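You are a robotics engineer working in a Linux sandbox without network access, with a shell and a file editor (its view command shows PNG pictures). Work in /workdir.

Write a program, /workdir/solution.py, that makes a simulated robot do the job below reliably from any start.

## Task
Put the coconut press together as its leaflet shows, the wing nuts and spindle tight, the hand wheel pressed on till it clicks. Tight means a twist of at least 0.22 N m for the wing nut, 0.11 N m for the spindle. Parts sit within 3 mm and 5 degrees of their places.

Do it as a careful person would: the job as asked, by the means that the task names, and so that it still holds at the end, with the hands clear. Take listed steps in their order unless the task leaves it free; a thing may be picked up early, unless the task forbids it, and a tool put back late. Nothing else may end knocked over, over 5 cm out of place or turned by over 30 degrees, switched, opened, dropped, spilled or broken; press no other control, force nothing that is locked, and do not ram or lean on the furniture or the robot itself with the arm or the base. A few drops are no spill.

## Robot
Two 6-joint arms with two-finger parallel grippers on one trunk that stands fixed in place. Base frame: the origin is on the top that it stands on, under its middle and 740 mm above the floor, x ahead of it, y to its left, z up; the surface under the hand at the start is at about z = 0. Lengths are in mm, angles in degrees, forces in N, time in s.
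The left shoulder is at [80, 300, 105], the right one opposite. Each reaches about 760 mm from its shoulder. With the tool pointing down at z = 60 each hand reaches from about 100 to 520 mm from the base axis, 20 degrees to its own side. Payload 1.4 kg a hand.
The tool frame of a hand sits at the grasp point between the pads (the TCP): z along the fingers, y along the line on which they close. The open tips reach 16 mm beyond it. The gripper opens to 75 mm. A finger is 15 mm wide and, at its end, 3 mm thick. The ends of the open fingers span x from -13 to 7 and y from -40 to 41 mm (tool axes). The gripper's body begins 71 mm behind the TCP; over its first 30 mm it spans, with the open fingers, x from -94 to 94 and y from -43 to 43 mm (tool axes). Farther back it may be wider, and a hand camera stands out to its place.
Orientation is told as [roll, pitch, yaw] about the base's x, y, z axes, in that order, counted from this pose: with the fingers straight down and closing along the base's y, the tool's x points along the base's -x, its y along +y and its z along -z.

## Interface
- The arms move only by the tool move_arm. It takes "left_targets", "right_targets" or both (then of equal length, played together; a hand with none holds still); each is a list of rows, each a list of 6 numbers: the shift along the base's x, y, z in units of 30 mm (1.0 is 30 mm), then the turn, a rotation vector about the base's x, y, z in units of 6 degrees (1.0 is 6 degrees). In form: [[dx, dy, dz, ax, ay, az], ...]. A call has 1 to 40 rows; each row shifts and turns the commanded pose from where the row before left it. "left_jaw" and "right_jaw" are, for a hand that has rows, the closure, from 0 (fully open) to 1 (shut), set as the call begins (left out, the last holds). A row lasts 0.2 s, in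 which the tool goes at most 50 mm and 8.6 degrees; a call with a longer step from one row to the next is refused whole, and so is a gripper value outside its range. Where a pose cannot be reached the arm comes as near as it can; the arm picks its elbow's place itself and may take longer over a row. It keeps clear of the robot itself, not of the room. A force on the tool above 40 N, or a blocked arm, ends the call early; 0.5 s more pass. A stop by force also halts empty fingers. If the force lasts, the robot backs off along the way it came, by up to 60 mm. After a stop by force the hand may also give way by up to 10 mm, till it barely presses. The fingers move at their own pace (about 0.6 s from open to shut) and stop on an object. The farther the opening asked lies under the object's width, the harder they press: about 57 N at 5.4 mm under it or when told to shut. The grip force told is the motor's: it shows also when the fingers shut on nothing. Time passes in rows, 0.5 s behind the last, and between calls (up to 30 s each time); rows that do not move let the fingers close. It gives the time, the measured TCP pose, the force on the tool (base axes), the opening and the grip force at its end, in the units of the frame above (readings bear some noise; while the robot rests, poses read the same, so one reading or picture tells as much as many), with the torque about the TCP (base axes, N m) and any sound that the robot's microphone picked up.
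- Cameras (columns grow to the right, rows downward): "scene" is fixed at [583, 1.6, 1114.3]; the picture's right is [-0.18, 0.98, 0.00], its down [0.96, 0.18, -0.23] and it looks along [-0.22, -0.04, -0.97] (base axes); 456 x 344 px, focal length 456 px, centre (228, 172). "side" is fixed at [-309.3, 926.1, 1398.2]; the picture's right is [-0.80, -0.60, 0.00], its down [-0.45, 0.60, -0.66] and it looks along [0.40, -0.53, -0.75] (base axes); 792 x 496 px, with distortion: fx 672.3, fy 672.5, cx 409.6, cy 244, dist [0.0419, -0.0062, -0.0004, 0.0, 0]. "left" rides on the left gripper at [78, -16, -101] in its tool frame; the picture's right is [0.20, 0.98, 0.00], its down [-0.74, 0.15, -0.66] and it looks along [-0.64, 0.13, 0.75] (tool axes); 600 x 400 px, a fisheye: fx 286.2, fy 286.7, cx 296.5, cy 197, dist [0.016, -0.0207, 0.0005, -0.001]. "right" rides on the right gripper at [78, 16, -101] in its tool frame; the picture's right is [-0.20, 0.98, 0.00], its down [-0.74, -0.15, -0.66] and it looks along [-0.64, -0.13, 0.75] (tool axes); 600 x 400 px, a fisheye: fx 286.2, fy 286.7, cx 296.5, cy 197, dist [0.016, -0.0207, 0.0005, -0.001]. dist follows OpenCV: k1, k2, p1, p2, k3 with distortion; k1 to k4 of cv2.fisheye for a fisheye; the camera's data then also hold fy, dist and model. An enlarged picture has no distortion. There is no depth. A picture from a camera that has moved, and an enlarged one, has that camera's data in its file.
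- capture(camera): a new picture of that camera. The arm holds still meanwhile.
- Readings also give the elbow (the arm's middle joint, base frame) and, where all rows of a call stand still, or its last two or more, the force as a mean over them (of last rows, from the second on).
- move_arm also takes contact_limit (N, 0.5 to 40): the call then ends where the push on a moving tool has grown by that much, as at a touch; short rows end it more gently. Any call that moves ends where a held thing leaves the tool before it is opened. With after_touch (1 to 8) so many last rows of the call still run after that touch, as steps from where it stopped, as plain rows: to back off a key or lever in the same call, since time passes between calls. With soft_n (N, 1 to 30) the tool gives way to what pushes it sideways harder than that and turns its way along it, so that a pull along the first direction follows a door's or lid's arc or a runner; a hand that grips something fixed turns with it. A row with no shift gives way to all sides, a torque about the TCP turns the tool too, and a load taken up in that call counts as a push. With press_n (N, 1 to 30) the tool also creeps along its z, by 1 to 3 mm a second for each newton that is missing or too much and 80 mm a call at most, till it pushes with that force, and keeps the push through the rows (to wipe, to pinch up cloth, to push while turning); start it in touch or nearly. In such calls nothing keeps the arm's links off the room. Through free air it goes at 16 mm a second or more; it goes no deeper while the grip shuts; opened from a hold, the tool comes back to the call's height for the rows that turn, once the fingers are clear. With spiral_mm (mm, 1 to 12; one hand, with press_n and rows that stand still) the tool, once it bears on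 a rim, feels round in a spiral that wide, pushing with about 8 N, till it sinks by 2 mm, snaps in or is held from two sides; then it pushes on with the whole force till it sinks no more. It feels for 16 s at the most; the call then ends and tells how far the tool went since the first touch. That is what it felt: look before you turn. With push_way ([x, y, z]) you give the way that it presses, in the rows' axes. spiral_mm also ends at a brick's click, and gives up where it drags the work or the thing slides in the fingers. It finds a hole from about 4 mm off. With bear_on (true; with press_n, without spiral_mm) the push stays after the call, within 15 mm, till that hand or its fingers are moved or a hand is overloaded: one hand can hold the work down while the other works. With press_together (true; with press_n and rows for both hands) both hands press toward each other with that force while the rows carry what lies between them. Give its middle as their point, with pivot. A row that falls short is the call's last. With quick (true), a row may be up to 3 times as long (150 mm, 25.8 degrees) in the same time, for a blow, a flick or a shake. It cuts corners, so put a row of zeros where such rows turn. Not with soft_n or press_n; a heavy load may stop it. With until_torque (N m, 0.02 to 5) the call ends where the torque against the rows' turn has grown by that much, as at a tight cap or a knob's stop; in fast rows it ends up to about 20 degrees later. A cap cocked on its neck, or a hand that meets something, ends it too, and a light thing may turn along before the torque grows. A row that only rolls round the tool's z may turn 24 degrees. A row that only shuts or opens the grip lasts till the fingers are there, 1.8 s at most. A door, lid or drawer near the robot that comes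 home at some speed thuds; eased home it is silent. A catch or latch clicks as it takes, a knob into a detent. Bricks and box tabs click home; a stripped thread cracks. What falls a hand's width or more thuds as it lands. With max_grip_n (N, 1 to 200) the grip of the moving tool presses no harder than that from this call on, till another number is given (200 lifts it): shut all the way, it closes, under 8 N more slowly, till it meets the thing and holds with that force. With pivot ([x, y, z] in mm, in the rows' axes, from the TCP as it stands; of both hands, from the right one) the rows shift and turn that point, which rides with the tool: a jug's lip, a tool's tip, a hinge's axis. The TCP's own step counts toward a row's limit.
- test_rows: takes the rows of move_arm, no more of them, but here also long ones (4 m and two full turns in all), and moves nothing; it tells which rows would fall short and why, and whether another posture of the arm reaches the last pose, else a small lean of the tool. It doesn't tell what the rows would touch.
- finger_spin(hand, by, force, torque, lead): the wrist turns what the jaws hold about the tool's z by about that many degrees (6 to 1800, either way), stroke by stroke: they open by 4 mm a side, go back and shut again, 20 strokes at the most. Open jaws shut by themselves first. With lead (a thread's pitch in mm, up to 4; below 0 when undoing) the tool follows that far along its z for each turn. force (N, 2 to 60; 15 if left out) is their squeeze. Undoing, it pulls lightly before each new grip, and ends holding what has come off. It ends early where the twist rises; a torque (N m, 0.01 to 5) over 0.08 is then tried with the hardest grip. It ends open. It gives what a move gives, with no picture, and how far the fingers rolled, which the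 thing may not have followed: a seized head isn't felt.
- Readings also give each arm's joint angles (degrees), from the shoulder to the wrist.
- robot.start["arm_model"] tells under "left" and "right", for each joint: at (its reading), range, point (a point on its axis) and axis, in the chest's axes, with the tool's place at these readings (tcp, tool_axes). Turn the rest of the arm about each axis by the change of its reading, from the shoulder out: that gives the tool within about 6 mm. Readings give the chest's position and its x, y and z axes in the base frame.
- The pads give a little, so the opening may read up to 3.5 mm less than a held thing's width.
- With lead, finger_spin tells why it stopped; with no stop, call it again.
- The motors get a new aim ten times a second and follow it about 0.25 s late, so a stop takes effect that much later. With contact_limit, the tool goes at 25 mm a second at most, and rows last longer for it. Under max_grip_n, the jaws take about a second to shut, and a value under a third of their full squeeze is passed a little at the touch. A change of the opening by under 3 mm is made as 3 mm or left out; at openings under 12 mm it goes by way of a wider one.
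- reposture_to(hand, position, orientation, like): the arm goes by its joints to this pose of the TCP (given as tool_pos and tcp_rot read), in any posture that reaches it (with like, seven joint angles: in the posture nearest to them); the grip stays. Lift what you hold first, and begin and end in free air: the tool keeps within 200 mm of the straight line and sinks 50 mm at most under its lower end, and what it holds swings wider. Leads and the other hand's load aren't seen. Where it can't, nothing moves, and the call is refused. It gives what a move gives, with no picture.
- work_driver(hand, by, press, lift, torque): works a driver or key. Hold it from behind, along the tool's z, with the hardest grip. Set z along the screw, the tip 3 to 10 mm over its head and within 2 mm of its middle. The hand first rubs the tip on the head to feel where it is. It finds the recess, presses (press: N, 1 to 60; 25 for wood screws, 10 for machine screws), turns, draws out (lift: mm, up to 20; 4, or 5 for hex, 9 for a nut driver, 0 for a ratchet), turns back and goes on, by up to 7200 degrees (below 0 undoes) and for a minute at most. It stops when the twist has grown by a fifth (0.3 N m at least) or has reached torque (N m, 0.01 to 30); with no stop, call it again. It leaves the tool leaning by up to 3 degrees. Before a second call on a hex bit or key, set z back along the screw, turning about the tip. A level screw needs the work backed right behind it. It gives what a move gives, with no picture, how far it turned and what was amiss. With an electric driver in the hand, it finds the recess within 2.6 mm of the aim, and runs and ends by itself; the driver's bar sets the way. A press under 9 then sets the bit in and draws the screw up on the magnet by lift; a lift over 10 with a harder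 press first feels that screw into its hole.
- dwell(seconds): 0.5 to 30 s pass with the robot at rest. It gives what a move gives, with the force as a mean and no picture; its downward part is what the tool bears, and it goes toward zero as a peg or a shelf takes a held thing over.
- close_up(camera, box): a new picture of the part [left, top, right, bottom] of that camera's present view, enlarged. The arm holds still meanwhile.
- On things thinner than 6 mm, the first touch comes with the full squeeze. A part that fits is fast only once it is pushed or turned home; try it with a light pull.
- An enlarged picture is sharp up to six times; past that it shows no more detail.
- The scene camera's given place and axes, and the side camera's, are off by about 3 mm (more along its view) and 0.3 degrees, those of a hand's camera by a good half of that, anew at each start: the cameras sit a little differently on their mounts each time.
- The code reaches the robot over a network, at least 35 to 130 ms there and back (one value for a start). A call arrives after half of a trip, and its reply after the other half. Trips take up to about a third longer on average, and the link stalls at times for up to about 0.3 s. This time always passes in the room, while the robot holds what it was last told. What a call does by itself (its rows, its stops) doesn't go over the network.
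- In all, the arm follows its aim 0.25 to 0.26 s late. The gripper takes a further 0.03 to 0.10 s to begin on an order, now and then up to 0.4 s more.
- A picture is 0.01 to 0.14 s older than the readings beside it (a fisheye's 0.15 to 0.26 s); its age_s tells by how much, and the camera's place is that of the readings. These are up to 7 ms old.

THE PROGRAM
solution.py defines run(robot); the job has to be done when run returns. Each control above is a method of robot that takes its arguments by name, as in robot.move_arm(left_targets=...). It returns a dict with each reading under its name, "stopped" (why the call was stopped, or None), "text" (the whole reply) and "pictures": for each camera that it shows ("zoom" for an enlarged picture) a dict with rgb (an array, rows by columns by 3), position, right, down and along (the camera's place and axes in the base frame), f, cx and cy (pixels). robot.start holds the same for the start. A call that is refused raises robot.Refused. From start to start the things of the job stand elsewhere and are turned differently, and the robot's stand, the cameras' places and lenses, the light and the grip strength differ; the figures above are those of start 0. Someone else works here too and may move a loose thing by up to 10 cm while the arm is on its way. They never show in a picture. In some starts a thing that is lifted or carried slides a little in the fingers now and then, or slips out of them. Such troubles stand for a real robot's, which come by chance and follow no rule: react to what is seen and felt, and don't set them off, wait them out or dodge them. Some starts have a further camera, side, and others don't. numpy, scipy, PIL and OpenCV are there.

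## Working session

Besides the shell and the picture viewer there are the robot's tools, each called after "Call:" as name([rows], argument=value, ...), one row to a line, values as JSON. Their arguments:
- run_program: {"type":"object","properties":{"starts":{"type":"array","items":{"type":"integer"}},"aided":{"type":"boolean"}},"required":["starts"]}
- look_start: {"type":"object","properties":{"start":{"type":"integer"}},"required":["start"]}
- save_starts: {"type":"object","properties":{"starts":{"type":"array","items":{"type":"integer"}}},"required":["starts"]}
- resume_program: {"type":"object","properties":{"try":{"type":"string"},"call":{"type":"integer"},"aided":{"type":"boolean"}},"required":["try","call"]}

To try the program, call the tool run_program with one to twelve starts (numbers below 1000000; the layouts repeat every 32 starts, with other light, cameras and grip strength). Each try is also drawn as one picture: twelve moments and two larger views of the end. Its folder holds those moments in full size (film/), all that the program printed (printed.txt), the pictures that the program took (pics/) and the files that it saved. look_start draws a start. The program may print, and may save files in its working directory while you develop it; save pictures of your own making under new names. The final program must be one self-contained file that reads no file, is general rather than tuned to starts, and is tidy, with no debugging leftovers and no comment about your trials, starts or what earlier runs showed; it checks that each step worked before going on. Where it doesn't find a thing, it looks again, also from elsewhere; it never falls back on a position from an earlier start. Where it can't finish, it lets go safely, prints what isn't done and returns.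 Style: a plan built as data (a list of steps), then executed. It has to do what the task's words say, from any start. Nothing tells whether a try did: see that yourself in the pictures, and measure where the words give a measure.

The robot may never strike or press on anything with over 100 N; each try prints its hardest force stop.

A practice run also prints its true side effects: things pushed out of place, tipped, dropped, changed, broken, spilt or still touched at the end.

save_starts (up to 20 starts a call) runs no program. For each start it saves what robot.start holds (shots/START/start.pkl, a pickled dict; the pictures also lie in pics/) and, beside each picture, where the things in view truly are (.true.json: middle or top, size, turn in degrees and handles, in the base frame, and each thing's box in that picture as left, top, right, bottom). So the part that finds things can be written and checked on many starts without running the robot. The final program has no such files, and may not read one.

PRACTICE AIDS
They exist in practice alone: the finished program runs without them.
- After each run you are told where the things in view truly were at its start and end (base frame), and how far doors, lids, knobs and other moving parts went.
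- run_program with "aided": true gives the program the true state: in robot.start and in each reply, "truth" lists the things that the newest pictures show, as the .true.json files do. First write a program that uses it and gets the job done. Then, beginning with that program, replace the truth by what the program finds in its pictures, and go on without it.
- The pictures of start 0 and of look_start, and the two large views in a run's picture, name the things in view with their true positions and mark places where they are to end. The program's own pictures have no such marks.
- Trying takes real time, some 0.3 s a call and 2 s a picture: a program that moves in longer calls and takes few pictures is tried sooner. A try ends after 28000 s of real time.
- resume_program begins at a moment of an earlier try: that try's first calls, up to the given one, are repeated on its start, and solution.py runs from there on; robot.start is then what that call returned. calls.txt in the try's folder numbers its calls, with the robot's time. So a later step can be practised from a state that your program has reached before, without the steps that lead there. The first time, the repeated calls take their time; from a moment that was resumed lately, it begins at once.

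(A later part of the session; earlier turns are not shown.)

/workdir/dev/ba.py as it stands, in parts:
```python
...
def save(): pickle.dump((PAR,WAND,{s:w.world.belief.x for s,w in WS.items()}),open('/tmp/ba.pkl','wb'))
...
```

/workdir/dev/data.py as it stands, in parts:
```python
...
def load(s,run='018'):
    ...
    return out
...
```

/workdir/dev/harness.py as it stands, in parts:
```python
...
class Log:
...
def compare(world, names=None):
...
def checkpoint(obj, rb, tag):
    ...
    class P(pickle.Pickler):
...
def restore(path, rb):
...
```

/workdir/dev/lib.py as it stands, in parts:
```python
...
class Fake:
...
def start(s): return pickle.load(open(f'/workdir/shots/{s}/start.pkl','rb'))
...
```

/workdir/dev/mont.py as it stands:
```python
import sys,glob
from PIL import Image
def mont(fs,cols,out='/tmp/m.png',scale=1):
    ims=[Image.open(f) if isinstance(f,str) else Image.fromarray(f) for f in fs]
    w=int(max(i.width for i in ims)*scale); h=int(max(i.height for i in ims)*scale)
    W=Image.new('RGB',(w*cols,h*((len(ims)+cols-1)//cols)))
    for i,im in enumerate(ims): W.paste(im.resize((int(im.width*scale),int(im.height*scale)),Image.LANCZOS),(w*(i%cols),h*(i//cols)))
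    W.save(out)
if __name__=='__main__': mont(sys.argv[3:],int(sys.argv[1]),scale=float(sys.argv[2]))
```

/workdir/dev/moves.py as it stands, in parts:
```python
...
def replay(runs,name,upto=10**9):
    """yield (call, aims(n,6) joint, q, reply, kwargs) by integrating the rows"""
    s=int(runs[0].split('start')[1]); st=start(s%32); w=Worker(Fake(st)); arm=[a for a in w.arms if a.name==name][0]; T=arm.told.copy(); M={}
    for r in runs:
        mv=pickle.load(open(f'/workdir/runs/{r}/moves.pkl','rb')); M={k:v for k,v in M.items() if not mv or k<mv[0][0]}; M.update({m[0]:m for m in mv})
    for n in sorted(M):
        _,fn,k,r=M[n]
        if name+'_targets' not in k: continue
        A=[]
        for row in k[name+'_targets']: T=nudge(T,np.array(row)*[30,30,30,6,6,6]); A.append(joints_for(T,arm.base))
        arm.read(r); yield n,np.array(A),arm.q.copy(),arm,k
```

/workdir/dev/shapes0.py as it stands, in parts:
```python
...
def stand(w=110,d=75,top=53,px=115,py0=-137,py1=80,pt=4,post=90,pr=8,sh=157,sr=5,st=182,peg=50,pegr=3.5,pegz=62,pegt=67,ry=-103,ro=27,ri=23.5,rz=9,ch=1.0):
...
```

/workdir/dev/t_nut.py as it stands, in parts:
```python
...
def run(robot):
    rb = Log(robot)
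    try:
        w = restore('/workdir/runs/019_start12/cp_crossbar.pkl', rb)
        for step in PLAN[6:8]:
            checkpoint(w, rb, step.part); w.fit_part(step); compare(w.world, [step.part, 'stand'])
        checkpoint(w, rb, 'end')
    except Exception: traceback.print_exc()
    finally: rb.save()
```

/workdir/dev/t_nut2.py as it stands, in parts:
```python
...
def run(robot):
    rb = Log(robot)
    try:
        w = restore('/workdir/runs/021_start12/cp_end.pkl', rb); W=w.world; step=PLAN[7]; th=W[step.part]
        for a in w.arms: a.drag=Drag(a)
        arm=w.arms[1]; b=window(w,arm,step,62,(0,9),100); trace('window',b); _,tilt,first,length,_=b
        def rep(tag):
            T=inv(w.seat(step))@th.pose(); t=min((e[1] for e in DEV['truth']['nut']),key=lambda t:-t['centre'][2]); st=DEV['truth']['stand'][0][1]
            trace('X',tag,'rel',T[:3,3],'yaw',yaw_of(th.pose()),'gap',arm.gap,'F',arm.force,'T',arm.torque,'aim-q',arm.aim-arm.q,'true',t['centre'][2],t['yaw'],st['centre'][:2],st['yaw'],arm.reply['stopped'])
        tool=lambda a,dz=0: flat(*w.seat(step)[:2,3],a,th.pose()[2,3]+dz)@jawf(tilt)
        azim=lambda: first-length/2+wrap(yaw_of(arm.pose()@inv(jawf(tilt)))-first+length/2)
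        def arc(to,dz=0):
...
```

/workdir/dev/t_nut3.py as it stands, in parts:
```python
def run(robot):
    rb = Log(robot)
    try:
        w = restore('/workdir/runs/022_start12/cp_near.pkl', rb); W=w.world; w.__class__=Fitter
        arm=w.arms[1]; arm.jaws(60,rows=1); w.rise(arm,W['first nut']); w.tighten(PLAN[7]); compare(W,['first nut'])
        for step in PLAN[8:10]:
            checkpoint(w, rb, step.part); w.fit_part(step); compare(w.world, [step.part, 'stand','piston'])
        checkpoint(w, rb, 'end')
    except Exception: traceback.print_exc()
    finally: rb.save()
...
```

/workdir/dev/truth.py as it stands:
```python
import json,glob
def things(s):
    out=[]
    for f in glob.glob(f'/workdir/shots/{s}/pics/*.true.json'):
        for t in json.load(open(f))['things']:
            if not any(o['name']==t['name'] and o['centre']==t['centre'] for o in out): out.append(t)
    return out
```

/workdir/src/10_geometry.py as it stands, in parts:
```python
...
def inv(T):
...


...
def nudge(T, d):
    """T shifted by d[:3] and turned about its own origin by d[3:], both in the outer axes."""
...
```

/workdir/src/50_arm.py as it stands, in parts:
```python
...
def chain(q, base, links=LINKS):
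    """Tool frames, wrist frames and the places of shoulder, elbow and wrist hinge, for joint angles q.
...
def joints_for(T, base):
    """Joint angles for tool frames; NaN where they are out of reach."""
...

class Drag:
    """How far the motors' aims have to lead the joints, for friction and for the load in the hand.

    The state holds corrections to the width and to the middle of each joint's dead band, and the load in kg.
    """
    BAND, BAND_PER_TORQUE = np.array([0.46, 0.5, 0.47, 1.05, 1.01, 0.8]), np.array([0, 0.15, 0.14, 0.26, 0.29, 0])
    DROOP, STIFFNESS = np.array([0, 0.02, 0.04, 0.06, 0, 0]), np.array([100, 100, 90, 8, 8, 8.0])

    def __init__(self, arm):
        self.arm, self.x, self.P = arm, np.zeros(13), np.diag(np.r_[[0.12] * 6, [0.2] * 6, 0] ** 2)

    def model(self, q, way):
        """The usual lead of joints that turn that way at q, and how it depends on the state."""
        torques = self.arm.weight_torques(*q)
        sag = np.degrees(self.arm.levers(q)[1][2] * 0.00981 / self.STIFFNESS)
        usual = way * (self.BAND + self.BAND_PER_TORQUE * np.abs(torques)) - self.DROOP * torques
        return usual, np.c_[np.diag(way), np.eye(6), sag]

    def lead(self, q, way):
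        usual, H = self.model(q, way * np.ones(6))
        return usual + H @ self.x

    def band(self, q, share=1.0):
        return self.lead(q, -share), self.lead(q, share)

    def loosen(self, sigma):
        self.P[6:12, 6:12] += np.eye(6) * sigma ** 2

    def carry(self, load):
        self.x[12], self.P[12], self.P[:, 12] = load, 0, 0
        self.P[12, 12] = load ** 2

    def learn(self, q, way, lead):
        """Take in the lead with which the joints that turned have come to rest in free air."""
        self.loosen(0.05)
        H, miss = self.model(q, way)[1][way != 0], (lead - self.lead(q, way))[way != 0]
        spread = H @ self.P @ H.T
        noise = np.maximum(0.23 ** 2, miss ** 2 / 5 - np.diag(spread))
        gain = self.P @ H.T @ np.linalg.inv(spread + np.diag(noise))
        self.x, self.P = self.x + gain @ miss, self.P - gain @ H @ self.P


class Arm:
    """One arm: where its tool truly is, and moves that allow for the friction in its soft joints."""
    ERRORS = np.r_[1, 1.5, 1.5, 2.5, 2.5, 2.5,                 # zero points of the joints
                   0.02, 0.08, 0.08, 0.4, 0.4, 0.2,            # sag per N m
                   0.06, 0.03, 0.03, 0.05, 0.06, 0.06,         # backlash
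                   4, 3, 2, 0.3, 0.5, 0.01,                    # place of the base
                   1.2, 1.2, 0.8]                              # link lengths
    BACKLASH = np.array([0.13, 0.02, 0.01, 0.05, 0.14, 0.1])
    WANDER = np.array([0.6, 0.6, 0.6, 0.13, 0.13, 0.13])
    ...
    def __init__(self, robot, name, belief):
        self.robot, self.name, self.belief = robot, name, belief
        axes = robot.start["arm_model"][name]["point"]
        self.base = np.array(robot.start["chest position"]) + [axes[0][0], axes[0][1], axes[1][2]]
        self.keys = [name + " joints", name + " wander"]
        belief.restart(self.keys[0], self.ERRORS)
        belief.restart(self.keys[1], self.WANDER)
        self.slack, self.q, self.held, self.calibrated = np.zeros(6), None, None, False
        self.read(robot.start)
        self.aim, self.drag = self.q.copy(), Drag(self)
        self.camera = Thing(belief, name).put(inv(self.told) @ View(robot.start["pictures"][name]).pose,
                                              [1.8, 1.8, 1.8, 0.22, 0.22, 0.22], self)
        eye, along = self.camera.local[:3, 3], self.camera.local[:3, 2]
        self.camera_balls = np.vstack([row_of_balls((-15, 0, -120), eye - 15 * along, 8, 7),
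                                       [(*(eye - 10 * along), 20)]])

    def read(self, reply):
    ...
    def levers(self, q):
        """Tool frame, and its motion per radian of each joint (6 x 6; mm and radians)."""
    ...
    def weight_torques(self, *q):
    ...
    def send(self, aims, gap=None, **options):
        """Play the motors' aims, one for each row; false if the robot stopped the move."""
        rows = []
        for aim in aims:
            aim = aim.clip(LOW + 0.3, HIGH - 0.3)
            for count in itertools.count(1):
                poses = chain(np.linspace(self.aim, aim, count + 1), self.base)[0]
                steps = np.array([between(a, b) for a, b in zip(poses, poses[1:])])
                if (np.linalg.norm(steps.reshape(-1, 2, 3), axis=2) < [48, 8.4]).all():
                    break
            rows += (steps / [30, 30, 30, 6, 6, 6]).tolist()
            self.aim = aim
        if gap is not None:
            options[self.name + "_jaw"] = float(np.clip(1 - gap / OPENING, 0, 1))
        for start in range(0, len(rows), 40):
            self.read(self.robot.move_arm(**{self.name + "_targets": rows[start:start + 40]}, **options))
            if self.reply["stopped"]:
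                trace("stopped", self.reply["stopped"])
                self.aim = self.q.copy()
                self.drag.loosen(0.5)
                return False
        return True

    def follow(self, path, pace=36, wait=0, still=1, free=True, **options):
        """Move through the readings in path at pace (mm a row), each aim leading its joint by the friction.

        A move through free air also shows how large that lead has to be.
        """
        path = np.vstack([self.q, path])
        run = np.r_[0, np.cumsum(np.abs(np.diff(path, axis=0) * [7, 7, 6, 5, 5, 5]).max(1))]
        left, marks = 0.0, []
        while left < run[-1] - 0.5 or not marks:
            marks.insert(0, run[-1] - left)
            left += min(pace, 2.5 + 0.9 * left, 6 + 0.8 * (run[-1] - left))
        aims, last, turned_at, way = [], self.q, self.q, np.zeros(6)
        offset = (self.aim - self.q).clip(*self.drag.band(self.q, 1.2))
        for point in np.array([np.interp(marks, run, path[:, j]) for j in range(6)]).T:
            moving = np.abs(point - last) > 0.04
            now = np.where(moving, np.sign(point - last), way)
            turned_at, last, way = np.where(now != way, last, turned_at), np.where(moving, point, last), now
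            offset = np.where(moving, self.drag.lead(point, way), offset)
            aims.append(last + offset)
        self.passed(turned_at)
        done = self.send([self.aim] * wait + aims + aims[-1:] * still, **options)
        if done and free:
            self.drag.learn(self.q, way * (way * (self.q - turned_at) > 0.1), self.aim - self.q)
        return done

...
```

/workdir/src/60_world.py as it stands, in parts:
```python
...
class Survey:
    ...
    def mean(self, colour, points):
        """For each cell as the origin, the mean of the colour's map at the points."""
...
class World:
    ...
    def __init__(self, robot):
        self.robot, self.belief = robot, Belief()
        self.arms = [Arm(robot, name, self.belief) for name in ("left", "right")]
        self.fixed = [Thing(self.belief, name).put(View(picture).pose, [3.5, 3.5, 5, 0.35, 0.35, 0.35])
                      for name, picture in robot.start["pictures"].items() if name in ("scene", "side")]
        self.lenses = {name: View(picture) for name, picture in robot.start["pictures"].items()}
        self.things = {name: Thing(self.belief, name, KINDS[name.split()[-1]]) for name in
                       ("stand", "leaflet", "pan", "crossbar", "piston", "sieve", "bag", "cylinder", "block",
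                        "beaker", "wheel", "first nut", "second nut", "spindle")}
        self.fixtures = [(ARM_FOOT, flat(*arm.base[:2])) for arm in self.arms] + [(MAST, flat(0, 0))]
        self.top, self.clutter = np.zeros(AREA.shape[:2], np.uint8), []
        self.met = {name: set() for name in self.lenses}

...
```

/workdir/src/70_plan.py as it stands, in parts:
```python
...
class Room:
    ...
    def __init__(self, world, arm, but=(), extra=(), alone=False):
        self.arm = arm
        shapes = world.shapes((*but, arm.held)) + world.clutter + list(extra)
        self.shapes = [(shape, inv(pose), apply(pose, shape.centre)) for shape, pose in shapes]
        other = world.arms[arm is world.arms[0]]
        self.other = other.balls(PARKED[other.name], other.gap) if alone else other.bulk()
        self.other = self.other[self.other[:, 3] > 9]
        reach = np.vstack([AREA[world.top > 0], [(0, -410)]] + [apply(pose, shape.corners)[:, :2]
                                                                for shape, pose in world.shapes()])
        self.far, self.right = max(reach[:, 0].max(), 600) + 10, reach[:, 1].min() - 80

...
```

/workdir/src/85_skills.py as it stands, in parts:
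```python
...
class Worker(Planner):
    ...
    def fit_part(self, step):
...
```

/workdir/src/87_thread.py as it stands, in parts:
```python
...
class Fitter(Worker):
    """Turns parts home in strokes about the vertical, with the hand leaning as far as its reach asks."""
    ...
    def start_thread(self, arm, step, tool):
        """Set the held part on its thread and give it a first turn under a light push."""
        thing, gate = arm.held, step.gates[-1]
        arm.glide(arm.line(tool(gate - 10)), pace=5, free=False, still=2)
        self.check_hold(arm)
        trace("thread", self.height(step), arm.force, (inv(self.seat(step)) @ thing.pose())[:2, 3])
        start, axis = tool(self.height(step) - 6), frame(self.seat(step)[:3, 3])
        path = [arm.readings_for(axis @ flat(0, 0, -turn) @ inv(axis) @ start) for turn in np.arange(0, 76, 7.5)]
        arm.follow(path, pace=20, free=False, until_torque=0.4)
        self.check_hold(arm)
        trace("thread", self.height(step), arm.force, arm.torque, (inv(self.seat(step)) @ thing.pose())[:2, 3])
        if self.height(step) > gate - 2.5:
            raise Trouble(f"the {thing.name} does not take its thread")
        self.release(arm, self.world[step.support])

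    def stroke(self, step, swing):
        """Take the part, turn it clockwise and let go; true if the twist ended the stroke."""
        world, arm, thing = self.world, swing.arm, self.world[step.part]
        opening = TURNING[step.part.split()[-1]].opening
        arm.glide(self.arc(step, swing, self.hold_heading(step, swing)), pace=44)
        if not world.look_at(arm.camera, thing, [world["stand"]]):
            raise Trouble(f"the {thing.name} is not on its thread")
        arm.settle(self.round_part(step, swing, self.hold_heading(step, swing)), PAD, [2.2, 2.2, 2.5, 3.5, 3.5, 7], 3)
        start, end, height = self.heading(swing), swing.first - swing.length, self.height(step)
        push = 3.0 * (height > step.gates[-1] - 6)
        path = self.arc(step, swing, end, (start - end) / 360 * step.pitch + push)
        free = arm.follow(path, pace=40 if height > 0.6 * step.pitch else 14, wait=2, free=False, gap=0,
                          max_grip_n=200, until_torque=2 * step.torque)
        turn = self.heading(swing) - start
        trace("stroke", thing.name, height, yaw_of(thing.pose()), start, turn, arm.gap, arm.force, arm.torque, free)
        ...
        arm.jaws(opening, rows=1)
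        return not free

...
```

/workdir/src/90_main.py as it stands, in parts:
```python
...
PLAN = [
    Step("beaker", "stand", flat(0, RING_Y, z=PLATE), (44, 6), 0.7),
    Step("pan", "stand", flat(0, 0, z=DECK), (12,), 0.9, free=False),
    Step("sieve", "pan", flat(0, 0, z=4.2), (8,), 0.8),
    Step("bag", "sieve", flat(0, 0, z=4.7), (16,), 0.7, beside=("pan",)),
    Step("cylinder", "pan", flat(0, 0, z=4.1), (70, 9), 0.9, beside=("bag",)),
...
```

```bash
cd /workdir; cat > /tmp/f.py <<'E'
exec(open('/workdir/dev/moves.py').read())
prev=None
for n,A,q,arm,k in replay(['019_start12','021_start12','022_start12','023_start12'],'right'):
    if n>574: print(n,len(A),'q',q,'dq',q-prev,'aim-q',A[-1]-q,'F',arm.force)
    prev=q
    if n>648: break
E
python3 /tmp/f.py | cut -c1-220
cat > /tmp/g.py <<'E'
exec(open('/workdir/dev/lib.py').read()); exec(open('/workdir/dev/harness.py').read())
for f in ('022_start12/cp_near','023_start12/cp_second_nut'):
    w=restore('/workdir/runs/%s.pkl'%f,None); print(w.arms[1].drag.x, np.sqrt(np.diag(w.arms[1].drag.P)), w.arms[1].aim-w.arms[1].q)
E
python3 /tmp/g.py
```

```text
575 5 q [ 44.64  13.89  75.79  59.91 -22.31 -27.72] dq [-0.02  0.03 -0.06 -0.18  1.37  3.53] aim-q [ 0.02  0.85 -0.57 -1.48  1.33  1.41] F [-7.8 -5.4 -5.5]
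576 6 q [ 44.61  13.95  75.65  59.97 -22.28 -27.66] dq [-0.03  0.06 -0.14  0.06  0.04  0.06] aim-q [ 0.15  0.53 -0.4  -1.09  1.09  1.11] F [-4.97 -3.36 -1.43]
577 1 q [ 44.56  13.95  75.63  60.01 -22.31 -27.71] dq [-0.06 -0.   -0.02  0.04 -0.03 -0.05] aim-q [ 0.2   0.53 -0.38 -1.08  1.11  1.16] F [-3.  -2.1 -2.2]
578 8 q [ 44.53  15.76  66.78  66.77 -22.21 -27.88] dq [-0.03  1.81 -8.85  6.76  0.09 -0.17] aim-q [-0.04  1.4  -1.41  1.16  1.02 -0.37] F [-7.8 -5.8 -7.6]
579 24 q [ -0.7  -44.95 134.59 -27.07  -2.26   3.46] dq [-45.23 -60.71  67.81 -93.84  19.96  31.33] aim-q [ 0.51 -1.31  1.34 -1.15  1.87  0.44] F [2.5 0.  4.4]
613 26 q [ 11.85   7.56 112.68  55.15  37.43  89.86] dq [ 12.55  52.51 -21.91  82.22  39.68  86.4 ] aim-q [ 1.12  1.   -1.68  3.84  2.59  3.45] F [-6.3 -4.1 -1.3]
616 4 q [ 12.23   9.47 115.29  51.48  37.62  90.35] dq [ 0.37  1.91  2.62 -3.67  0.2   0.49] aim-q [1.13 0.75 0.81 1.42 2.43 3.17] F [ 0.8 -1.9  3.2]
618 4 q [ 12.3    8.95 115.7   51.39  37.75  90.5 ] dq [ 0.07 -0.52  0.4  -0.1   0.13  0.15] aim-q [ 1.06 -1.77  0.4   2.68  2.25  2.41] F [ 6.7  1.9 -0.3]
619 3 q [ 12.33   8.78 115.69  51.41  37.76  90.52] dq [ 0.04 -0.17 -0.    0.03  0.01  0.02] aim-q [ 1.02 -1.99  0.41  2.21  2.47  2.48] F [ 5.8  1.4 -0.3]
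620 3 q [ 12.32   8.66 115.79  51.29  37.76  90.42] dq [-0.02 -0.11  0.09 -0.12 -0.   -0.1 ] aim-q [ 1.04 -1.88  0.31  2.3   2.56  2.67] F [ 6.3  1.8 -0.2]
621 5 q [ 12.34  11.52 118.99  45.37  37.76  90.53] dq [ 0.02  2.86  3.21 -5.92  0.    0.11] aim-q [1.02 0.82 0.61 1.58 2.54 3.14] F [ 0.4 -0.4  2.9]
623 4 q [ 12.7   11.68 119.03  45.36  38.66  90.6 ] dq [ 0.36  0.16  0.04 -0.01  0.9   0.07] aim-q [1.08 0.66 0.57 2.9  2.36 3.05] F [-0.3 -2.5  2.9]
624 4 q [ 12.9   11.7  119.24  45.33  39.19  90.99] dq [ 0.2   0.02  0.21 -0.03  0.53  0.39] aim-q [1.17 0.64 0.36 2.98 2.5  3.02] F [-1.  -2.4  0.7]
625 4 q [ 13.17  11.75 119.25  45.22  39.79  90.95] dq [ 0.28  0.05  0.01 -0.11  0.6  -0.03] aim-q [1.19 0.59 0.35 2.92 2.52 3.47] F [ 0.9 -1.7  1.8]
626 4 q [ 13.23  11.78 119.34  45.11  40.1   91.05] dq [ 0.06  0.03  0.09 -0.11  0.31  0.1 ] aim-q [1.24 0.56 0.26 3.06 2.44 3.48] F [ 0.6 -1.3  2.7]
627 7 q [ 13.2   11.87 119.25  44.74  40.1   90.71] dq [-0.03  0.09 -0.09 -0.37 -0.01 -0.34] aim-q [1.02 0.35 0.35 0.93 1.95 1.97] F [-0.33  0.22  3.71]
628 6 q [ 13.29   8.77 114.96  49.74  40.12  90.71] dq [ 0.09 -3.1  -4.29  5.01  0.03  0.  ] aim-q [ 0.93 -1.97 -1.91  3.79  1.93  1.97] F [-0.2  0.5 -5.1]
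630 40 q [ 61.02   7.6   74.82  79.57 -36.4  -58.55] dq [  47.73   -1.17  -40.13   29.83  -76.53 -149.26] aim-q [ 0.82 -1.26  0.57 -0.39 -2.24 -0.18] F [-3.9 -5.7 -5.8]
631 5 q [ 62.1    9.41  73.3   82.92 -40.03 -66.62] dq [ 1.08  1.82 -1.53  3.35 -3.63 -8.07] aim-q [ 0.79 -1.15  0.8  -1.11 -2.1   1.2 ] F [-3.5 -6.6 -7.2]
637 9 q [ 61.82   7.92  79.62  77.73 -41.12 -66.17] dq [-0.28 -1.5   6.32 -5.19 -1.09  0.44] aim-q [ 0.22 -3.9   2.8  -3.29 -1.93  3.24] F [5.5 6.2 4.7]
642 4 q [ 61.87   7.9   79.69  77.64 -41.22 -64.15] dq [ 0.05 -0.02  0.07 -0.09 -0.1   2.02] aim-q [ 0.17 -2.73  0.55 -1.95 -1.82  3.23] F [-1.9 -2.4 -4.3]
643 3 q [ 61.92   7.85  79.68  77.57 -41.18 -63.96] dq [ 0.05 -0.05 -0.   -0.07  0.04  0.19] aim-q [ 0.13 -2.78  0.55 -1.88 -1.86  3.09] F [-1.5 -1.2 -3.8]
644 3 q [ 61.82   7.94  79.28  77.76 -41.46 -64.05] dq [-0.1   0.09 -0.4   0.19 -0.28 -0.09] aim-q [ 0.23 -2.91  0.95 -2.06 -1.58  3.67] F [-2.6 -2.8 -5.1]
645 4 q [ 61.87   7.89  79.15  77.7  -41.47 -66.69] dq [ 0.06 -0.05 -0.13 -0.05 -0.02 -2.64] aim-q [ 0.17 -3.01  1.43 -1.97 -1.57  1.41] F [ 0.   2.1 -2.3]
646 3 q [ 61.86   7.87  79.16  77.69 -41.46 -66.74] dq [-0.01 -0.02  0.   -0.01  0.01 -0.06] aim-q [ 0.18 -3.15  1.62 -1.96 -1.58  1.47] F [ 1.1  2.  -0.8]
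647 3 q [ 61.85   7.89  79.11  77.73 -41.47 -66.76] dq [-0.02  0.02 -0.05  0.04 -0.   -0.02] aim-q [ 0.2  -3.2   1.7  -2.   -1.57  1.49] F [ 1.   1.8 -0.6]
652 3 q [ 61.89   7.9   79.08  77.76 -41.47 -66.67] dq [ 0.04  0.01 -0.03  0.03 -0.    0.1 ] aim-q [ 0.16 -3.03  1.52 -2.03 -1.57  3.53] F [-1.2 -0.3 -4.1]
[-0.02 -0.03 -0.04 -0.2   0.02  0.18  0.43 -0.28  0.39 -0.3   0.37  0.49  0.  ] [0.07 0.11 0.11 0.05 0.05 0.04 0.13 0.16 0.16 0.11 0.11 0.1  0.  ] [ 0.15  0.53 -0.4  -1.09  1.09  1.11]
[-0.02  0.1  -0.01 -0.21  0.04  0.16  0.56 -0.39  0.3  -0.14  0.48  0.44  0.  ] [0.07 0.08 0.08 0.05 0.05 0.04 0.14 0.12 0.12 0.1  0.11 0.11 0.  ] [ 0.51 -1.31  1.34 -1.15  1.87  0.44]
```

```bash
cd /workdir; sed -n 5,7p runs/023_start12/calls.txt | cut -c1-300; cat > /tmp/f.py <<'E'
exec(open('/workdir/dev/lib.py').read())
def replay(runs,name,mod):
    s=int(runs[0].split('start')[1]); st=start(s%32); w=Worker(Fake(st)); arm=[a for a in w.arms if a.name==name][0]; T=arm.told.copy(); M={}
    for r in runs:
        mv=pickle.load(open(f'/workdir/runs/{r}/moves.pkl','rb')); M={k:v for k,v in M.items() if not mv or k<mv[0][0]}; M.update({m[0]:m for m in mv})
    for n in sorted(M):
        _,fn,k,r=M[n]
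        if name+'_targets' not in k: continue
        A=[]
        for row in k[name+'_targets']: T=nudge(T,mod(np.array(row))*[30,30,30,6,6,6]); A.append(joints_for(T,arm.base))
        arm.read(r); yield n,np.array(A),arm.q.copy(),arm,k
for tag,mod in (('exact',lambda r:r),('2',lambda r:r.round(2)),('3',lambda r:r.round(3))):
    prev=None; out=[]
    for n,A,q,arm,k in replay(['019_start12','021_start12','022_start12'],'right',mod):
        if n>470 and n<607 and len(A)>12 and 'until_torque' not in k:
            s=np.sign(A[-1]-A[-5]); r=A[-1]-q-arm.drag.lead(q,s); T,J=arm.levers(q); out.append(np.r_[r,np.vstack([np.radians(J[:3]),J[3:]])@r])
    out=np.array(out); print(tag); [print(out[i:i+6].mean(0)) for i in range(0,len(out),6)]
E
python3 /tmp/f.py
```

```text
5 2.0 s close_up
6 2.3 s close_up
7 8.5 s move_arm
exact
[ 0.1  -0.12  0.19 -0.35  0.12 -0.05  0.21  0.74  0.12  0.12 -0.31  0.09]
[ 0.3  -0.33  0.42 -0.51  0.23  0.13 -1.05  1.2   0.44  0.14 -0.37  0.09]
[ 0.42 -0.22  0.29 -0.34  0.37  0.24 -1.57  1.37  0.07 -0.05 -0.27  0.05]
[ 0.4  -0.44  0.79 -0.67  0.27  0.27 -2.06  1.14 -0.72  0.06 -0.23  0.05]
2
[ 0.55 -0.47  0.77 -0.69  0.16  0.39 -3.17  2.12 -0.29  0.15 -0.15  0.18]
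[ 0.56 -1.6   2.16 -0.58 -0.08 -0.22 -7.77 -1.71 -0.32  0.05 -0.1   0.77]
[  0.86  -2.79   3.5   -0.22   0.01  -0.44 -14.17  -5.49  -0.34  -0.35   0.07   1.2 ]
[  0.78  -2.96   3.25   1.03  -0.79  -0.61 -18.64  -7.63   1.05  -0.42   1.06   1.64]
3
[ 0.11 -0.03 -0.01 -0.16  0.14 -0.01  0.13  0.7   0.35  0.05 -0.24  0.06]
[ 0.29 -0.22  0.22 -0.27  0.25  0.1  -1.07  0.95  0.47  0.02 -0.29  0.09]
[ 0.39 -0.15  0.13 -0.13  0.38  0.18 -1.54  1.08  0.22 -0.14 -0.24  0.06]
[ 0.38 -0.38  0.61 -0.48  0.28  0.23 -2.04  0.96 -0.35  0.01 -0.21  0.06]
```

```bash
cd /workdir; python3 - <<'E'
p='dev/moves.py'; s=open(p).read()
s=s.replace('''        if name+'_targets' not in k: continue
''','''        if name+'_targets' not in k:
            if r.get('stopped'): arm.read(r); T=arm.told.copy()
            continue
''').replace("arm.read(r); yield n,np.array(A),arm.q.copy(),arm,k","arm.read(r); yield n,np.array(A),arm.q.copy(),arm,k\n        if r.get('stopped'): T=arm.told.copy()")
open(p,'w').write(s)
E
cat > /tmp/f.py <<'E'
exec(open('/workdir/dev/moves.py').read())
for n,A,q,arm,k in replay(['019_start12','021_start12','022_start12','023_start12'],'right'):
    if n in (613,616,621,628,630,631,637): print(n,len(A),'aim-q',A[-1]-q,'res',A[-1]-q-arm.drag.lead(q,np.sign(A[-1]-A[max(len(A)-4,0)])))
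E
python3 /tmp/f.py
```

```text
613 26 aim-q [ 0.56  1.21 -1.25  1.25  1.28  1.3 ] res [ 0.1   0.06 -0.04  0.18  0.19  0.5 ]
616 4 aim-q [ 0.56  1.02  1.17 -1.18  1.13  1.01] res [ 0.1  -0.15  0.31 -0.11  0.04  0.21]
621 5 aim-q [ 0.45  1.14  0.93 -1.04  1.23  0.96] res [-0.01 -0.04  0.08  0.04  0.15  0.16]
628 6 aim-q [ 0.35 -1.77 -1.37  1.03  0.55 -0.28] res [ 0.81 -0.4  -0.17 -0.04  1.64  0.52]
630 40 aim-q [ 0.49  1.15 -1.8   1.89 -1.74 -2.34] res [ 0.03 -0.01 -0.58  0.78 -0.66 -1.54]
631 5 aim-q [ 0.51  1.23 -1.63  1.24 -1.39 -1.01] res [ 0.05  0.04 -0.42  0.14 -0.3  -0.21]
637 9 aim-q [-0.08 -1.55  0.5  -0.95 -1.31  0.93] res [ 0.38 -0.16 -0.39  0.18 -0.22  0.13]
```

```bash
cd /workdir
python3 - <<'E'
p='src/50_arm.py'; s=open(p).read()
a=s.index('class Drag:'); b=s.index('class Arm:')
s=s[:a]+'''class Drag:
    """How far the motors' aims have to lead the joints, for friction and for the load in the hand.

    The state holds corrections to the width and to the middle of each joint's dead band,
    the offset of the robot's own commanded pose from the aim, and the load in kg.
    """
    BAND, BAND_PER_TORQUE = np.array([0.46, 0.5, 0.47, 1.05, 1.01, 0.8]), np.array([0, 0.15, 0.14, 0.26, 0.29, 0])
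    DROOP, STIFFNESS = np.array([0, 0.02, 0.04, 0.06, 0, 0]), np.array([100, 100, 90, 8, 8, 8.0])
    DRIFT = np.repeat([0.005, 0.03, 0.12, 0.02, 0], [6, 6, 3, 3, 1])

    def __init__(self, arm):
        self.arm, self.x = arm, np.zeros(19)
        self.P = np.diag(np.repeat([0.12, 0.12, 0.6, 0.15, 0], [6, 6, 3, 3, 1]) ** 2)

    def model(self, q, way):
        """The usual lead of joints that turn that way at q, and how it depends on the state."""
        torques, J = self.arm.weight_torques(*q), self.arm.levers(q)[1]
        usual = way * (self.BAND + self.BAND_PER_TORQUE * np.abs(torques)) - self.DROOP * torques
        return usual, np.c_[np.diag(way), np.eye(6), inv(np.vstack([np.radians(J[:3]), J[3:]])), self.give(q, 9.81 * Z)]

    def give(self, q, force, point=np.zeros(3)):
        """The further lead at which a point of the tool exerts a force."""
        T, J = self.arm.levers(q)
        return np.degrees(J.T @ np.r_[force, np.cross(T[:3, :3] @ point, force)] / 1000 / self.STIFFNESS)

    def lead(self, q, way):
        usual, H = self.model(q, way * np.ones(6))
        return usual + H @ self.x

    def band(self, q, share=1.0):
        return self.lead(q, -share), self.lead(q, share)

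    def reset(self, at, value, sigma):
        self.x[at], self.P[at], self.P[:, at] = value, 0, 0
        self.P[at, at] = np.square(sigma)

    def carry(self, load):
        self.reset(18, load, load)

    def learn(self, q, way, lead):
        """Take in the lead with which the joints that were turned have come to rest in free air."""
        self.P += np.diag(self.DRIFT ** 2)
        H, miss = self.model(q, way)[1][way != 0], (lead - self.lead(q, way))[way != 0]
        spread = H @ self.P @ H.T
        noise = np.maximum(0.23 ** 2, miss ** 2 / 5 - np.diag(spread))
        gain = self.P @ H.T @ inv(spread + np.diag(noise))
        self.x, self.P = self.x + gain @ miss, self.P - gain @ H @ self.P


'''+s[b:]
s=s.replace("""                self.aim = self.q.copy()
                self.drag.loosen(0.5)
                return False
        return True
""","""                for arm in (self, self.other):
                    arm.halted(self.reply)
                return False
        return True

    def halted(self, reply):
        \"\"\"After a stop the robot aims both arms at where they stand.\"\"\"
        self.read(reply)
        self.aim = self.q.copy()
        self.drag.reset(np.arange(12, 18), 0, np.repeat([0.6, 0.15], 3))
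""")
s=s.replace("way * (way * (self.q - turned_at) > 0.1)","way * (np.abs(last - turned_at) > 0.25)")
s=s.replace("self.slack, self.q, self.held, self.calibrated = np.zeros(6), None, None, False","self.slack, self.q, self.held, self.other, self.calibrated = np.zeros(6), None, None, None, False")
open(p,'w').write(s)
p='src/60_world.py'; s=open(p).read()
s=s.replace("""("left", "right")]
        self.fixed""","""("left", "right")]
        self.arms[0].other, self.arms[1].other = self.arms[::-1]
        self.fixed""")
open(p,'w').write(s)
p='src/70_plan.py'; s=open(p).read()
s=s.replace("other = world.arms[arm is world.arms[0]]","other = arm.other")
open(p,'w').write(s)
p='src/87_thread.py'; s=open(p).read()
s=s.replace("until_torque=2 * step.torque","until_torque=step.torque + 0.2")
open(p,'w').write(s)
E
cat > dev/t_nut3.py <<'E'
def run(robot):
    rb = Log(robot)
    try:
        w = restore('/workdir/runs/023_start12/cp_second_nut.pkl', rb); W=w.world
        W.arms[0].other, W.arms[1].other = W.arms[::-1]
        for a in W.arms: a.drag=Drag(a)
        W.arms[1].halted(rb.start)
        for step in PLAN[8:10]:
            checkpoint(w, rb, step.part); w.fit_part(step); compare(w.world, [step.part, 'stand','piston'])
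        checkpoint(w, rb, 'end')
    except Exception: traceback.print_exc()
    finally: rb.save()
_t=Fitter.tighten
def tighten(self, step): checkpoint(self,self.world.robot,'tighten '+step.part); _t(self,step)
Fitter.tighten=tighten
_s=Fitter.start_thread
def start_thread(self, arm, step, tool): checkpoint(self,self.world.robot,'thread '+step.part); _s(self,arm,step,tool)
Fitter.start_thread=start_thread
E
dev/mk.sh dev/t_nut3.py
```

```text
(no output)
```

Call:
resume_program(try="023_start12", call=611, aided=true)

```text
start 12: the program ran to its end; ended at 1268 s after 189 calls; force stops 0; side effects: cp spindle is still touched; picture: runs/024_start12/film.png
truly, at the start (base frame, mm): press stand middle [238.0, 5.0, 91.0], turned -3.0 degrees; drip pan middle [269.0, 226.0, 10.0], turned -102.0 degrees; sieve disc middle [230.0, 384.0, 11.0], turned -109.0 degrees; pulp bag middle [505.0, 365.0, 33.0], turned -60.0 degrees; press cylinder middle [437.0, 177.0, 44.0], turned -81.0 degrees; piston middle [169.0, -189.0, 23.0], turned -147.0 degrees; crossbar middle [545.0, -327.0, 11.0], turned 44.0 degrees; enamel beaker middle [376.0, -223.0, 19.0], turned 37.0 degrees; wing nut middle [375.0, -309.0, 12.0], turned 103.0 degrees; wing nut middle [284.0, -222.0, 12.0], turned -120.0 degrees; spindle middle [394.0, -411.0, 12.0], turned 131.0 degrees; hand wheel middle [185.0, -314.0, 13.0], turned 179.0 degrees; spindle block middle [260.0, -310.0, 14.0], turned 90.0 degrees; locking peg middle [460.0, 525.0, 46.0], turned 90.0 degrees; cross divider middle [290.0, 516.0, 35.0], turned 0.0 degrees; locking peg middle [460.0, 575.0, 46.0], turned 90.0 degrees
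truly, at the end (base frame, mm): press stand middle [238.0, 5.0, 91.0], turned -3.0 degrees; drip pan middle [239.0, 14.0, 62.0], turned -3.0 degrees; press cylinder middle [241.0, 31.0, 100.0], turned -173.0 degrees; piston middle [241.0, 30.0, 130.0], turned -134.0 degrees; crossbar middle [239.0, 32.0, 167.0], turned -3.0 degrees; enamel beaker middle [233.0, -72.0, 27.0], turned 94.0 degrees; wing nut middle [149.0, 37.0, 180.0], turned -61.0 degrees; wing nut middle [329.0, 27.0, 180.0], turned -111.0 degrees; spindle middle [239.0, 32.0, 212.0], turned -154.0 degrees; hand wheel middle [185.0, -314.0, 13.0], turned 179.0 degrees; cross divider middle [290.0, 516.0, 35.0], turned 0.0 degrees; end wall middle [290.0, 558.0, 35.0], turned 0.0 degrees; cross divider middle [290.0, 600.0, 35.0], turned 0.0 degrees; press leaflet middle [594.0, 25.0, 133.0], turned -90.0 degrees; cross divider middle [290.0, 642.0, 35.0], turned 0.0 degrees; locking peg middle [460.0, 525.0, 46.0], turned 90.0 degrees
truly, parts that move: floor fan vanes turns from 0 (shut) to 180 (open) degrees: 0 at the start, 0 to 0 on the way, 0 at the end
cp second nut 611; cp thread second nut 642; cp tighten second nut 648; cp spindle 757; cp thread spindle 796; Traceback (most recent call last):
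  File "solution.py", line 2039, in run
    checkpoint(w, rb, step.part); w.fit_part(step); compare(w.world, [step.part, 'stand','piston'])
                                  ~~~~~~~~~~^^^^^^
  File "solution.py", line 1835, in fit_part
    self.carry_out(step, choice)
    ~~~~~~~~~~~~~~^^^^^^^^^^^^^^
  File "solution.py", line 1825, in carry_out
    getattr(self, step.finish)(choice.arm, step, self.bring(choice.arm, step, choice.way))
    ~~~~~~~~~~~~~~~~~~~~~~~~~~^^^^^^^^^^^^^^^^^^^^^^^^^^^^^^^^^^^^^^^^^^^^^^^^^^^^^^^^^^^^
  File "solution.py", line 1942, in screw
    self.start_thread(arm, step, tool)
    ~~~~~~~~~~~~~~~~~^^^^^^^^^^^^^^^^^
  File "solution.py", line 2047, in start_thread
    def start_thread(self, arm, step, tool): checkpoint(self,self.world.robot,'thread '+step.part); _s(self,arm,step,tool)
                                                                                                    ~~^^^^^^^^^^^^^^^^^^^^
  File "solution.py", line 1896, in start_thread
    raise Trouble(f"the {thing.name} does not take its thread")
<run_path>.Trouble: the spindle does not take its thread
{'move_arm': (118, 576), 'capture': (5, 4), 'close_up': (66, 56)} real 779 cpu 14 sim 1267.3
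```

```bash
cd /workdir; grep -v -e ' look ' -e ' around ' -e examine -e ' settle [01]' runs/024_start12/trace.txt | cut -c1-200; ls runs/024_start12/pics | tail -8
```

```text
611 852 CHECKPOINT second nut 611
611 852 choose second nut right 2.03 20.70 40.00
620 869 gripped second nut 20.00 33.00
622 871 hold second nut 20.00 33.50 [-0.23 0.90 -0.15 -0.66 -0.23 0.54]
626 882 hold second nut 20.00 33.00 [-0.24 0.93 -0.17 -0.69 -0.33 0.53]
629 882 relative second nut [-0.59 0.81 37.29] 0.46 sd [0.13 0.15 0.15 0.24 0.24 0.13]
631 885 hold second nut 20.00 32.80 [-0.33 0.86 -0.03 -0.64 -0.40 0.45]
634 885 relative second nut [-0.59 1.72 16.30] 0.22 sd [0.12 0.15 0.19 0.21 0.22 0.13]
638 890 settle 4 [-0.17 -0.05 -1.35 -0.53 -0.44 0.97]
639 890 hold second nut 20.00 32.90 [-0.41 0.88 0.08 -0.62 -0.45 0.42]
642 890 relative second nut [0.38 0.14 19.45] 0.66 sd [0.12 0.14 0.15 0.20 0.20 0.13]
642 890 CHECKPOINT thread second nut 642
644 893 hold second nut 20.00 33.10 [-0.44 0.87 0.05 -0.89 -0.39 0.22]
644 893 thread 8.79 [5.75 4.93 7.09] [-0.09 0.14]
646 899 hold second nut 20.00 33.20 [-0.47 0.87 -0.04 -1.02 -0.34 0.00]
646 899 thread 8.90 [0.50 -7.00 -3.20] [0.03 0.02 0.16] [0.32 0.73]
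648 903 CHECKPOINT tighten second nut 648
648 903 swing left 2.04 35.00 340.00 110.00
656 925 stroke second nut 8.54 58.45 336.75 -105.22 43.20 [-4.10 2.90 0.20] [0.27 0.21 0.12] True
661 938 stroke second nut 8.13 -46.26 329.67 -98.49 18.40 [-4.60 3.40 -0.10] [0.19 0.01 0.10] True
666 950 stroke second nut 7.66 -151.37 311.38 -80.18 42.80 [-4.60 2.70 -0.50] [0.19 0.05 0.17] True
670 961 stroke second nut 7.33 128.80 324.55 -93.56 18.40 [-5.10 2.30 0.00] [0.14 0.06 0.15] True
674 972 stroke second nut 6.87 29.82 314.29 -82.77 42.20 [-4.30 2.70 -1.40] [0.23 0.11 0.14] True
678 984 stroke second nut 6.53 -54.15 322.09 -91.18 18.40 [-4.90 2.40 -0.50] [0.11 0.03 0.10] True
682 995 stroke second nut 6.13 -151.07 312.41 -80.79 42.60 [-4.80 0.50 -0.20] [0.34 0.26 0.13] True
686 1006 stroke second nut 5.79 127.97 324.34 -93.72 18.40 [-4.80 3.40 0.10] [0.19 -0.01 0.16] True
690 1018 stroke second nut 5.43 29.86 312.27 -80.59 42.60 [-4.20 0.50 -0.40] [0.32 0.25 0.15] True
694 1030 stroke second nut 5.16 -51.59 324.35 -93.70 18.40 [-5.10 3.10 -0.40] [-0.04 0.04 0.12] True
698 1042 stroke second nut 4.76 -151.74 312.38 -80.69 42.60 [-4.20 2.20 -0.90] [0.31 0.18 0.13] True
702 1054 stroke second nut 4.40 127.65 322.25 -90.99 18.40 [-4.70 2.50 -0.90] [0.14 0.08 0.11] True
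706 1066 stroke second nut 4.01 30.77 314.32 -82.69 42.40 [-4.20 1.00 0.80] [0.28 0.17 0.11] True
710 1077 stroke second nut 3.68 -53.55 324.47 -93.75 18.40 [-5.40 1.90 0.50] [0.07 0.05 0.14] True
714 1088 stroke second nut 3.25 -151.56 310.25 -78.66 42.80 [-3.70 1.40 -0.60] [0.31 0.26 0.16] True
718 1099 stroke second nut 2.87 130.42 324.27 -92.71 18.40 [-3.70 3.30 0.70] [0.22 0.06 0.14] True
722 1110 stroke second nut 2.48 31.10 316.16 -85.26 42.20 [-5.20 2.80 -0.10] [0.17 0.08 0.15] True
726 1121 stroke second nut 2.16 -55.92 320.29 -89.28 18.40 [-5.10 2.70 0.60] [0.22 0.02 0.09] True
730 1133 stroke second nut 1.75 -151.31 312.18 -80.57 42.60 [-3.90 1.80 0.10] [0.34 0.18 0.12] True
734 1145 stroke second nut 1.37 127.84 324.44 -93.33 18.40 [-5.20 1.90 0.10] [0.20 0.02 0.14] True
738 1162 stroke second nut 0.88 29.96 312.21 -81.21 42.60 [-5.60 2.40 -0.60] [0.16 0.10 0.15] True
743 1179 stroke second nut 0.53 -53.17 324.26 -93.29 18.40 [-5.70 2.80 0.90] [0.03 0.06 0.11] True
747 1195 stroke second nut 0.07 -151.55 312.26 -80.63 42.60 [-4.00 1.60 0.20] [0.22 0.15 0.29] True
751 1205 stopped stopped in row 7 (left hand): the torque grew by the amount asked; the commanded pose is now the measured one
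751 1205 stroke second nut -0.28 127.52 322.15 -6.69 19.00 [0.60 1.40 0.80] [-0.06 -0.05 0.05] False
755 1210 stopped stopped in row 6 (left hand): the torque grew by the amount asked; the commanded pose is now the measured one
755 1210 stroke second nut -0.33 120.56 315.55 -1.62 19.00 [0.60 3.50 0.00] [-0.02 -0.06 -0.10] False
757 1213 cmp stand [235.26 3.87 91.09] err [-2.74 -1.13 0.09] yaw -3.24 -3.00 lean 0.06 0 at 757
757 1213 cmp piston [238.42 29.01 130.15] err [-2.58 -0.99 0.15] yaw 12.49 -134.00 lean 0.07 0 at 757
757 1213 cmp second nut [147.08 35.04 179.57] err [-1.92 -1.96 -0.43] yaw 118.94 -61.00 lean 0.56 0 at 757
757 1213 CHECKPOINT spindle 757
757 1213 choose spindle right 2.03 27.60 80.00
766 1230 gripped spindle 27.20 55.60
768 1232 hold spindle 27.20 55.10 [-0.01 0.19 0.27 -0.04 -0.47 -0.32]
771 1239 hold spindle 27.20 54.60 [-0.04 0.35 0.41 -0.28 -0.75 -0.16]
774 1239 relative spindle [-0.25 1.23 46.59] 0.44 sd [0.12 0.20 0.17 0.17 0.09 1.48]
776 1242 hold spindle 27.20 55.30 [0.09 0.46 0.25 -0.22 -0.44 -0.01]
779 1242 relative spindle [0.62 1.60 30.01] 0.59 sd [0.12 0.18 0.16 0.15 0.09 1.46]
781 1245 settle 2 [0.34 -0.08 -0.71 0.09 -0.84 0.46]
782 1245 hold spindle 27.20 55.30 [0.13 0.47 0.41 -0.11 -0.54 0.03]
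785 1245 relative spindle [-0.95 -0.48 28.87] 1.16 sd [0.11 0.16 0.15 0.15 0.08 1.43]
791 1253 settle 6 [0.48 0.69 0.09 0.35 -1.37 0.59]
792 1253 hold spindle 27.00 55.10 [0.15 0.52 0.28 -0.14 -0.47 0.15]
795 1253 relative spindle [-0.13 -0.60 28.97] 1.30 sd [0.11 0.16 0.15 0.14 0.08 1.41]
796 1256 CHECKPOINT thread spindle 796
798 1258 hold spindle 27.00 55.00 [0.10 0.56 0.30 -0.30 -0.28 0.22]
798 1258 thread 21.65 [0.59 -4.92 5.74] [-0.18 0.64]
800 1267 hold spindle 27.00 54.80 [-3.61 0.95 2.01 0.09 3.59 1.39]
800 1267 thread 25.27 [0.80 -6.30 -5.10] [-0.09 -0.26 0.14] [2.63 1.61]
859_zoom.json
859_zoom.png
860_zoom.json
860_zoom.png
863_zoom.json
863_zoom.png
865_zoom.json
865_zoom.png
```

```bash
cd /workdir; tail -9 runs/024_start12/trace.txt | cut -c1-200; cat dev/ov.sh; cat > /tmp/f.py <<'E'
exec(open('/workdir/dev/moves.py').read())
for n,A,q,arm,k in replay(['019_start12','021_start12','022_start12','023_start12','024_start12'],'right'):
    if n>794: print(n,len(A),'q',q,'aim-q',A[-1]-q,'told',arm.told[:3,3],'aim',chain(A[-1],arm.base)[0][:3,3], arm.force); 
    if n==799: print(A[::3])
E
python3 /tmp/f.py
```

```text
795 1253 relative spindle [-0.13 -0.60 28.97] 1.30 sd [0.11 0.16 0.15 0.14 0.08 1.41]
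796 1256 settle 1 [0.00 0.19 -0.74 -0.28 -0.03 -0.40]
796 1256 CHECKPOINT thread spindle 796
798 1258 look right spindle 0.75 185 [0.21 -0.16 1.71 1.42 3.47 2.31] 7.95 ov0121
798 1258 hold spindle 27.00 55.00 [0.10 0.56 0.30 -0.30 -0.28 0.22]
798 1258 thread 21.65 [0.59 -4.92 5.74] [-0.18 0.64]
800 1267 look right spindle 0.70 195 [1.13 1.37 4.16 3.18 -2.32 -0.33] 189.64 ov0122
800 1267 hold spindle 27.00 54.80 [-3.61 0.95 2.01 0.09 3.59 1.39]
800 1267 thread 25.27 [0.80 -6.30 -5.10] [-0.09 -0.26 0.14] [2.63 1.61]
#!/bin/bash
# ov.sh run cols scale n1 n2 ...
d=$1; c=$2; s=$3; shift 3; rm -f /tmp/m.png; python3 /workdir/dev/mont.py $c $s $(for n in "$@"; do printf "/workdir/runs/$d/ov%04d.jpg " $n; done)
796 4 q [ 37.76 -16.64 123.7    2.   -64.08 -15.99] aim-q [-0.48 -1.52  0.51 -2.6  -1.63 -0.95] told [233.6  17.1 252. ] aim [231.61  14.65 264.18] [3.4 3.5 0.2]
797 7 q [ 38.25 -16.51 125.73  -0.57 -63.83 -15.64] aim-q [ 0.16  0.54  1.83 -3.12  0.96  0.61] told [231.7  18.9 243.4] aim [234.83  21.03 234.77] [ 0.59 -4.92  5.74]
799 33 q [ 83.75 -19.43 127.64  -1.19  54.05  19.61] aim-q [ 0.36  0.63 -1.08 -0.09  0.94  1.71] told [223.   31.4 241. ] aim [222.3   35.15 246.21] [ 0.8 -6.3 -5.1]
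[[ 39.39 -19.22 128.75  -5.15 -60.43 -13.3 ]
 [ 42.88 -24.52 133.47  -9.72 -48.32  -7.02]
 [ 47.14 -28.48 136.35 -11.35 -36.25  -3.05]
 [ 51.98 -31.21 138.05 -11.75 -24.2   -0.11]
 [ 57.18 -32.8  138.9   -9.05 -12.16   2.38]
 [ 62.56 -31.6  136.57  -8.85  -0.11   4.7 ]
 [ 67.93 -30.97 136.07  -8.56  11.95   7.07]
 [ 73.11 -29.17 134.86  -8.03  24.01   9.72]
 [ 77.9  -26.14 132.72  -6.84  36.1   13.04]
 [ 82.06 -21.76 129.19  -3.94  48.22  17.81]
 [ 83.96 -19.02 126.75  -1.47  54.49  21.05]]
```

```bash
cd /workdir; dev/ov.sh 024_start12 3 0.75 116 118 119 120 121 122; python3 -c "
import pickle
m=pickle.load(open('/workdir/runs/024_start12/moves.pkl','rb'))
for x in m[-2:]: print(x[3]['text'][-420:])"
```

```text
94.7]
right_force: [0.9, -4.0, 5.5]
right_mean force: [0.59, -4.92, 5.74]
right_ft_torque: [-0.16, 0.01, -0.09]
right_finger_gap: 27.0
right_grip_force: 55.0
right_joint angles: [38.3, -16.5, 0.0, 125.7, -0.6, 26.2, -15.6]
right_elbow: [17.2, -334.1, 358.1]
right joints allow a turn about the tool's z of: [130.0, -100.0]
chest position: [0.0, 0.1, 105.0]
chest axes: [[1.0, 0.0, 0.0], [0.0, 1.0, 0.0], [0.0, 0.0, 1.0]]
, 241.0]
right_tcp_rot: [29.6, -78.6, -1.6]
right_force: [0.8, -6.3, -5.1]
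right_ft_torque: [-0.09, -0.26, 0.14]
right_finger_gap: 27.0
right_grip_force: 54.8
right_joint angles: [83.8, -19.5, 0.0, 127.6, -1.2, 144.1, 19.6]
right_elbow: [52.9, -367.9, 353.9]
right joints allow a turn about the tool's z of: [90.0, -140.0]
chest position: [0.0, 0.1, 105.0]
chest axes: [[1.0, 0.0, 0.0], [0.0, 1.0, 0.0], [0.0, 0.0, 1.0]]
```

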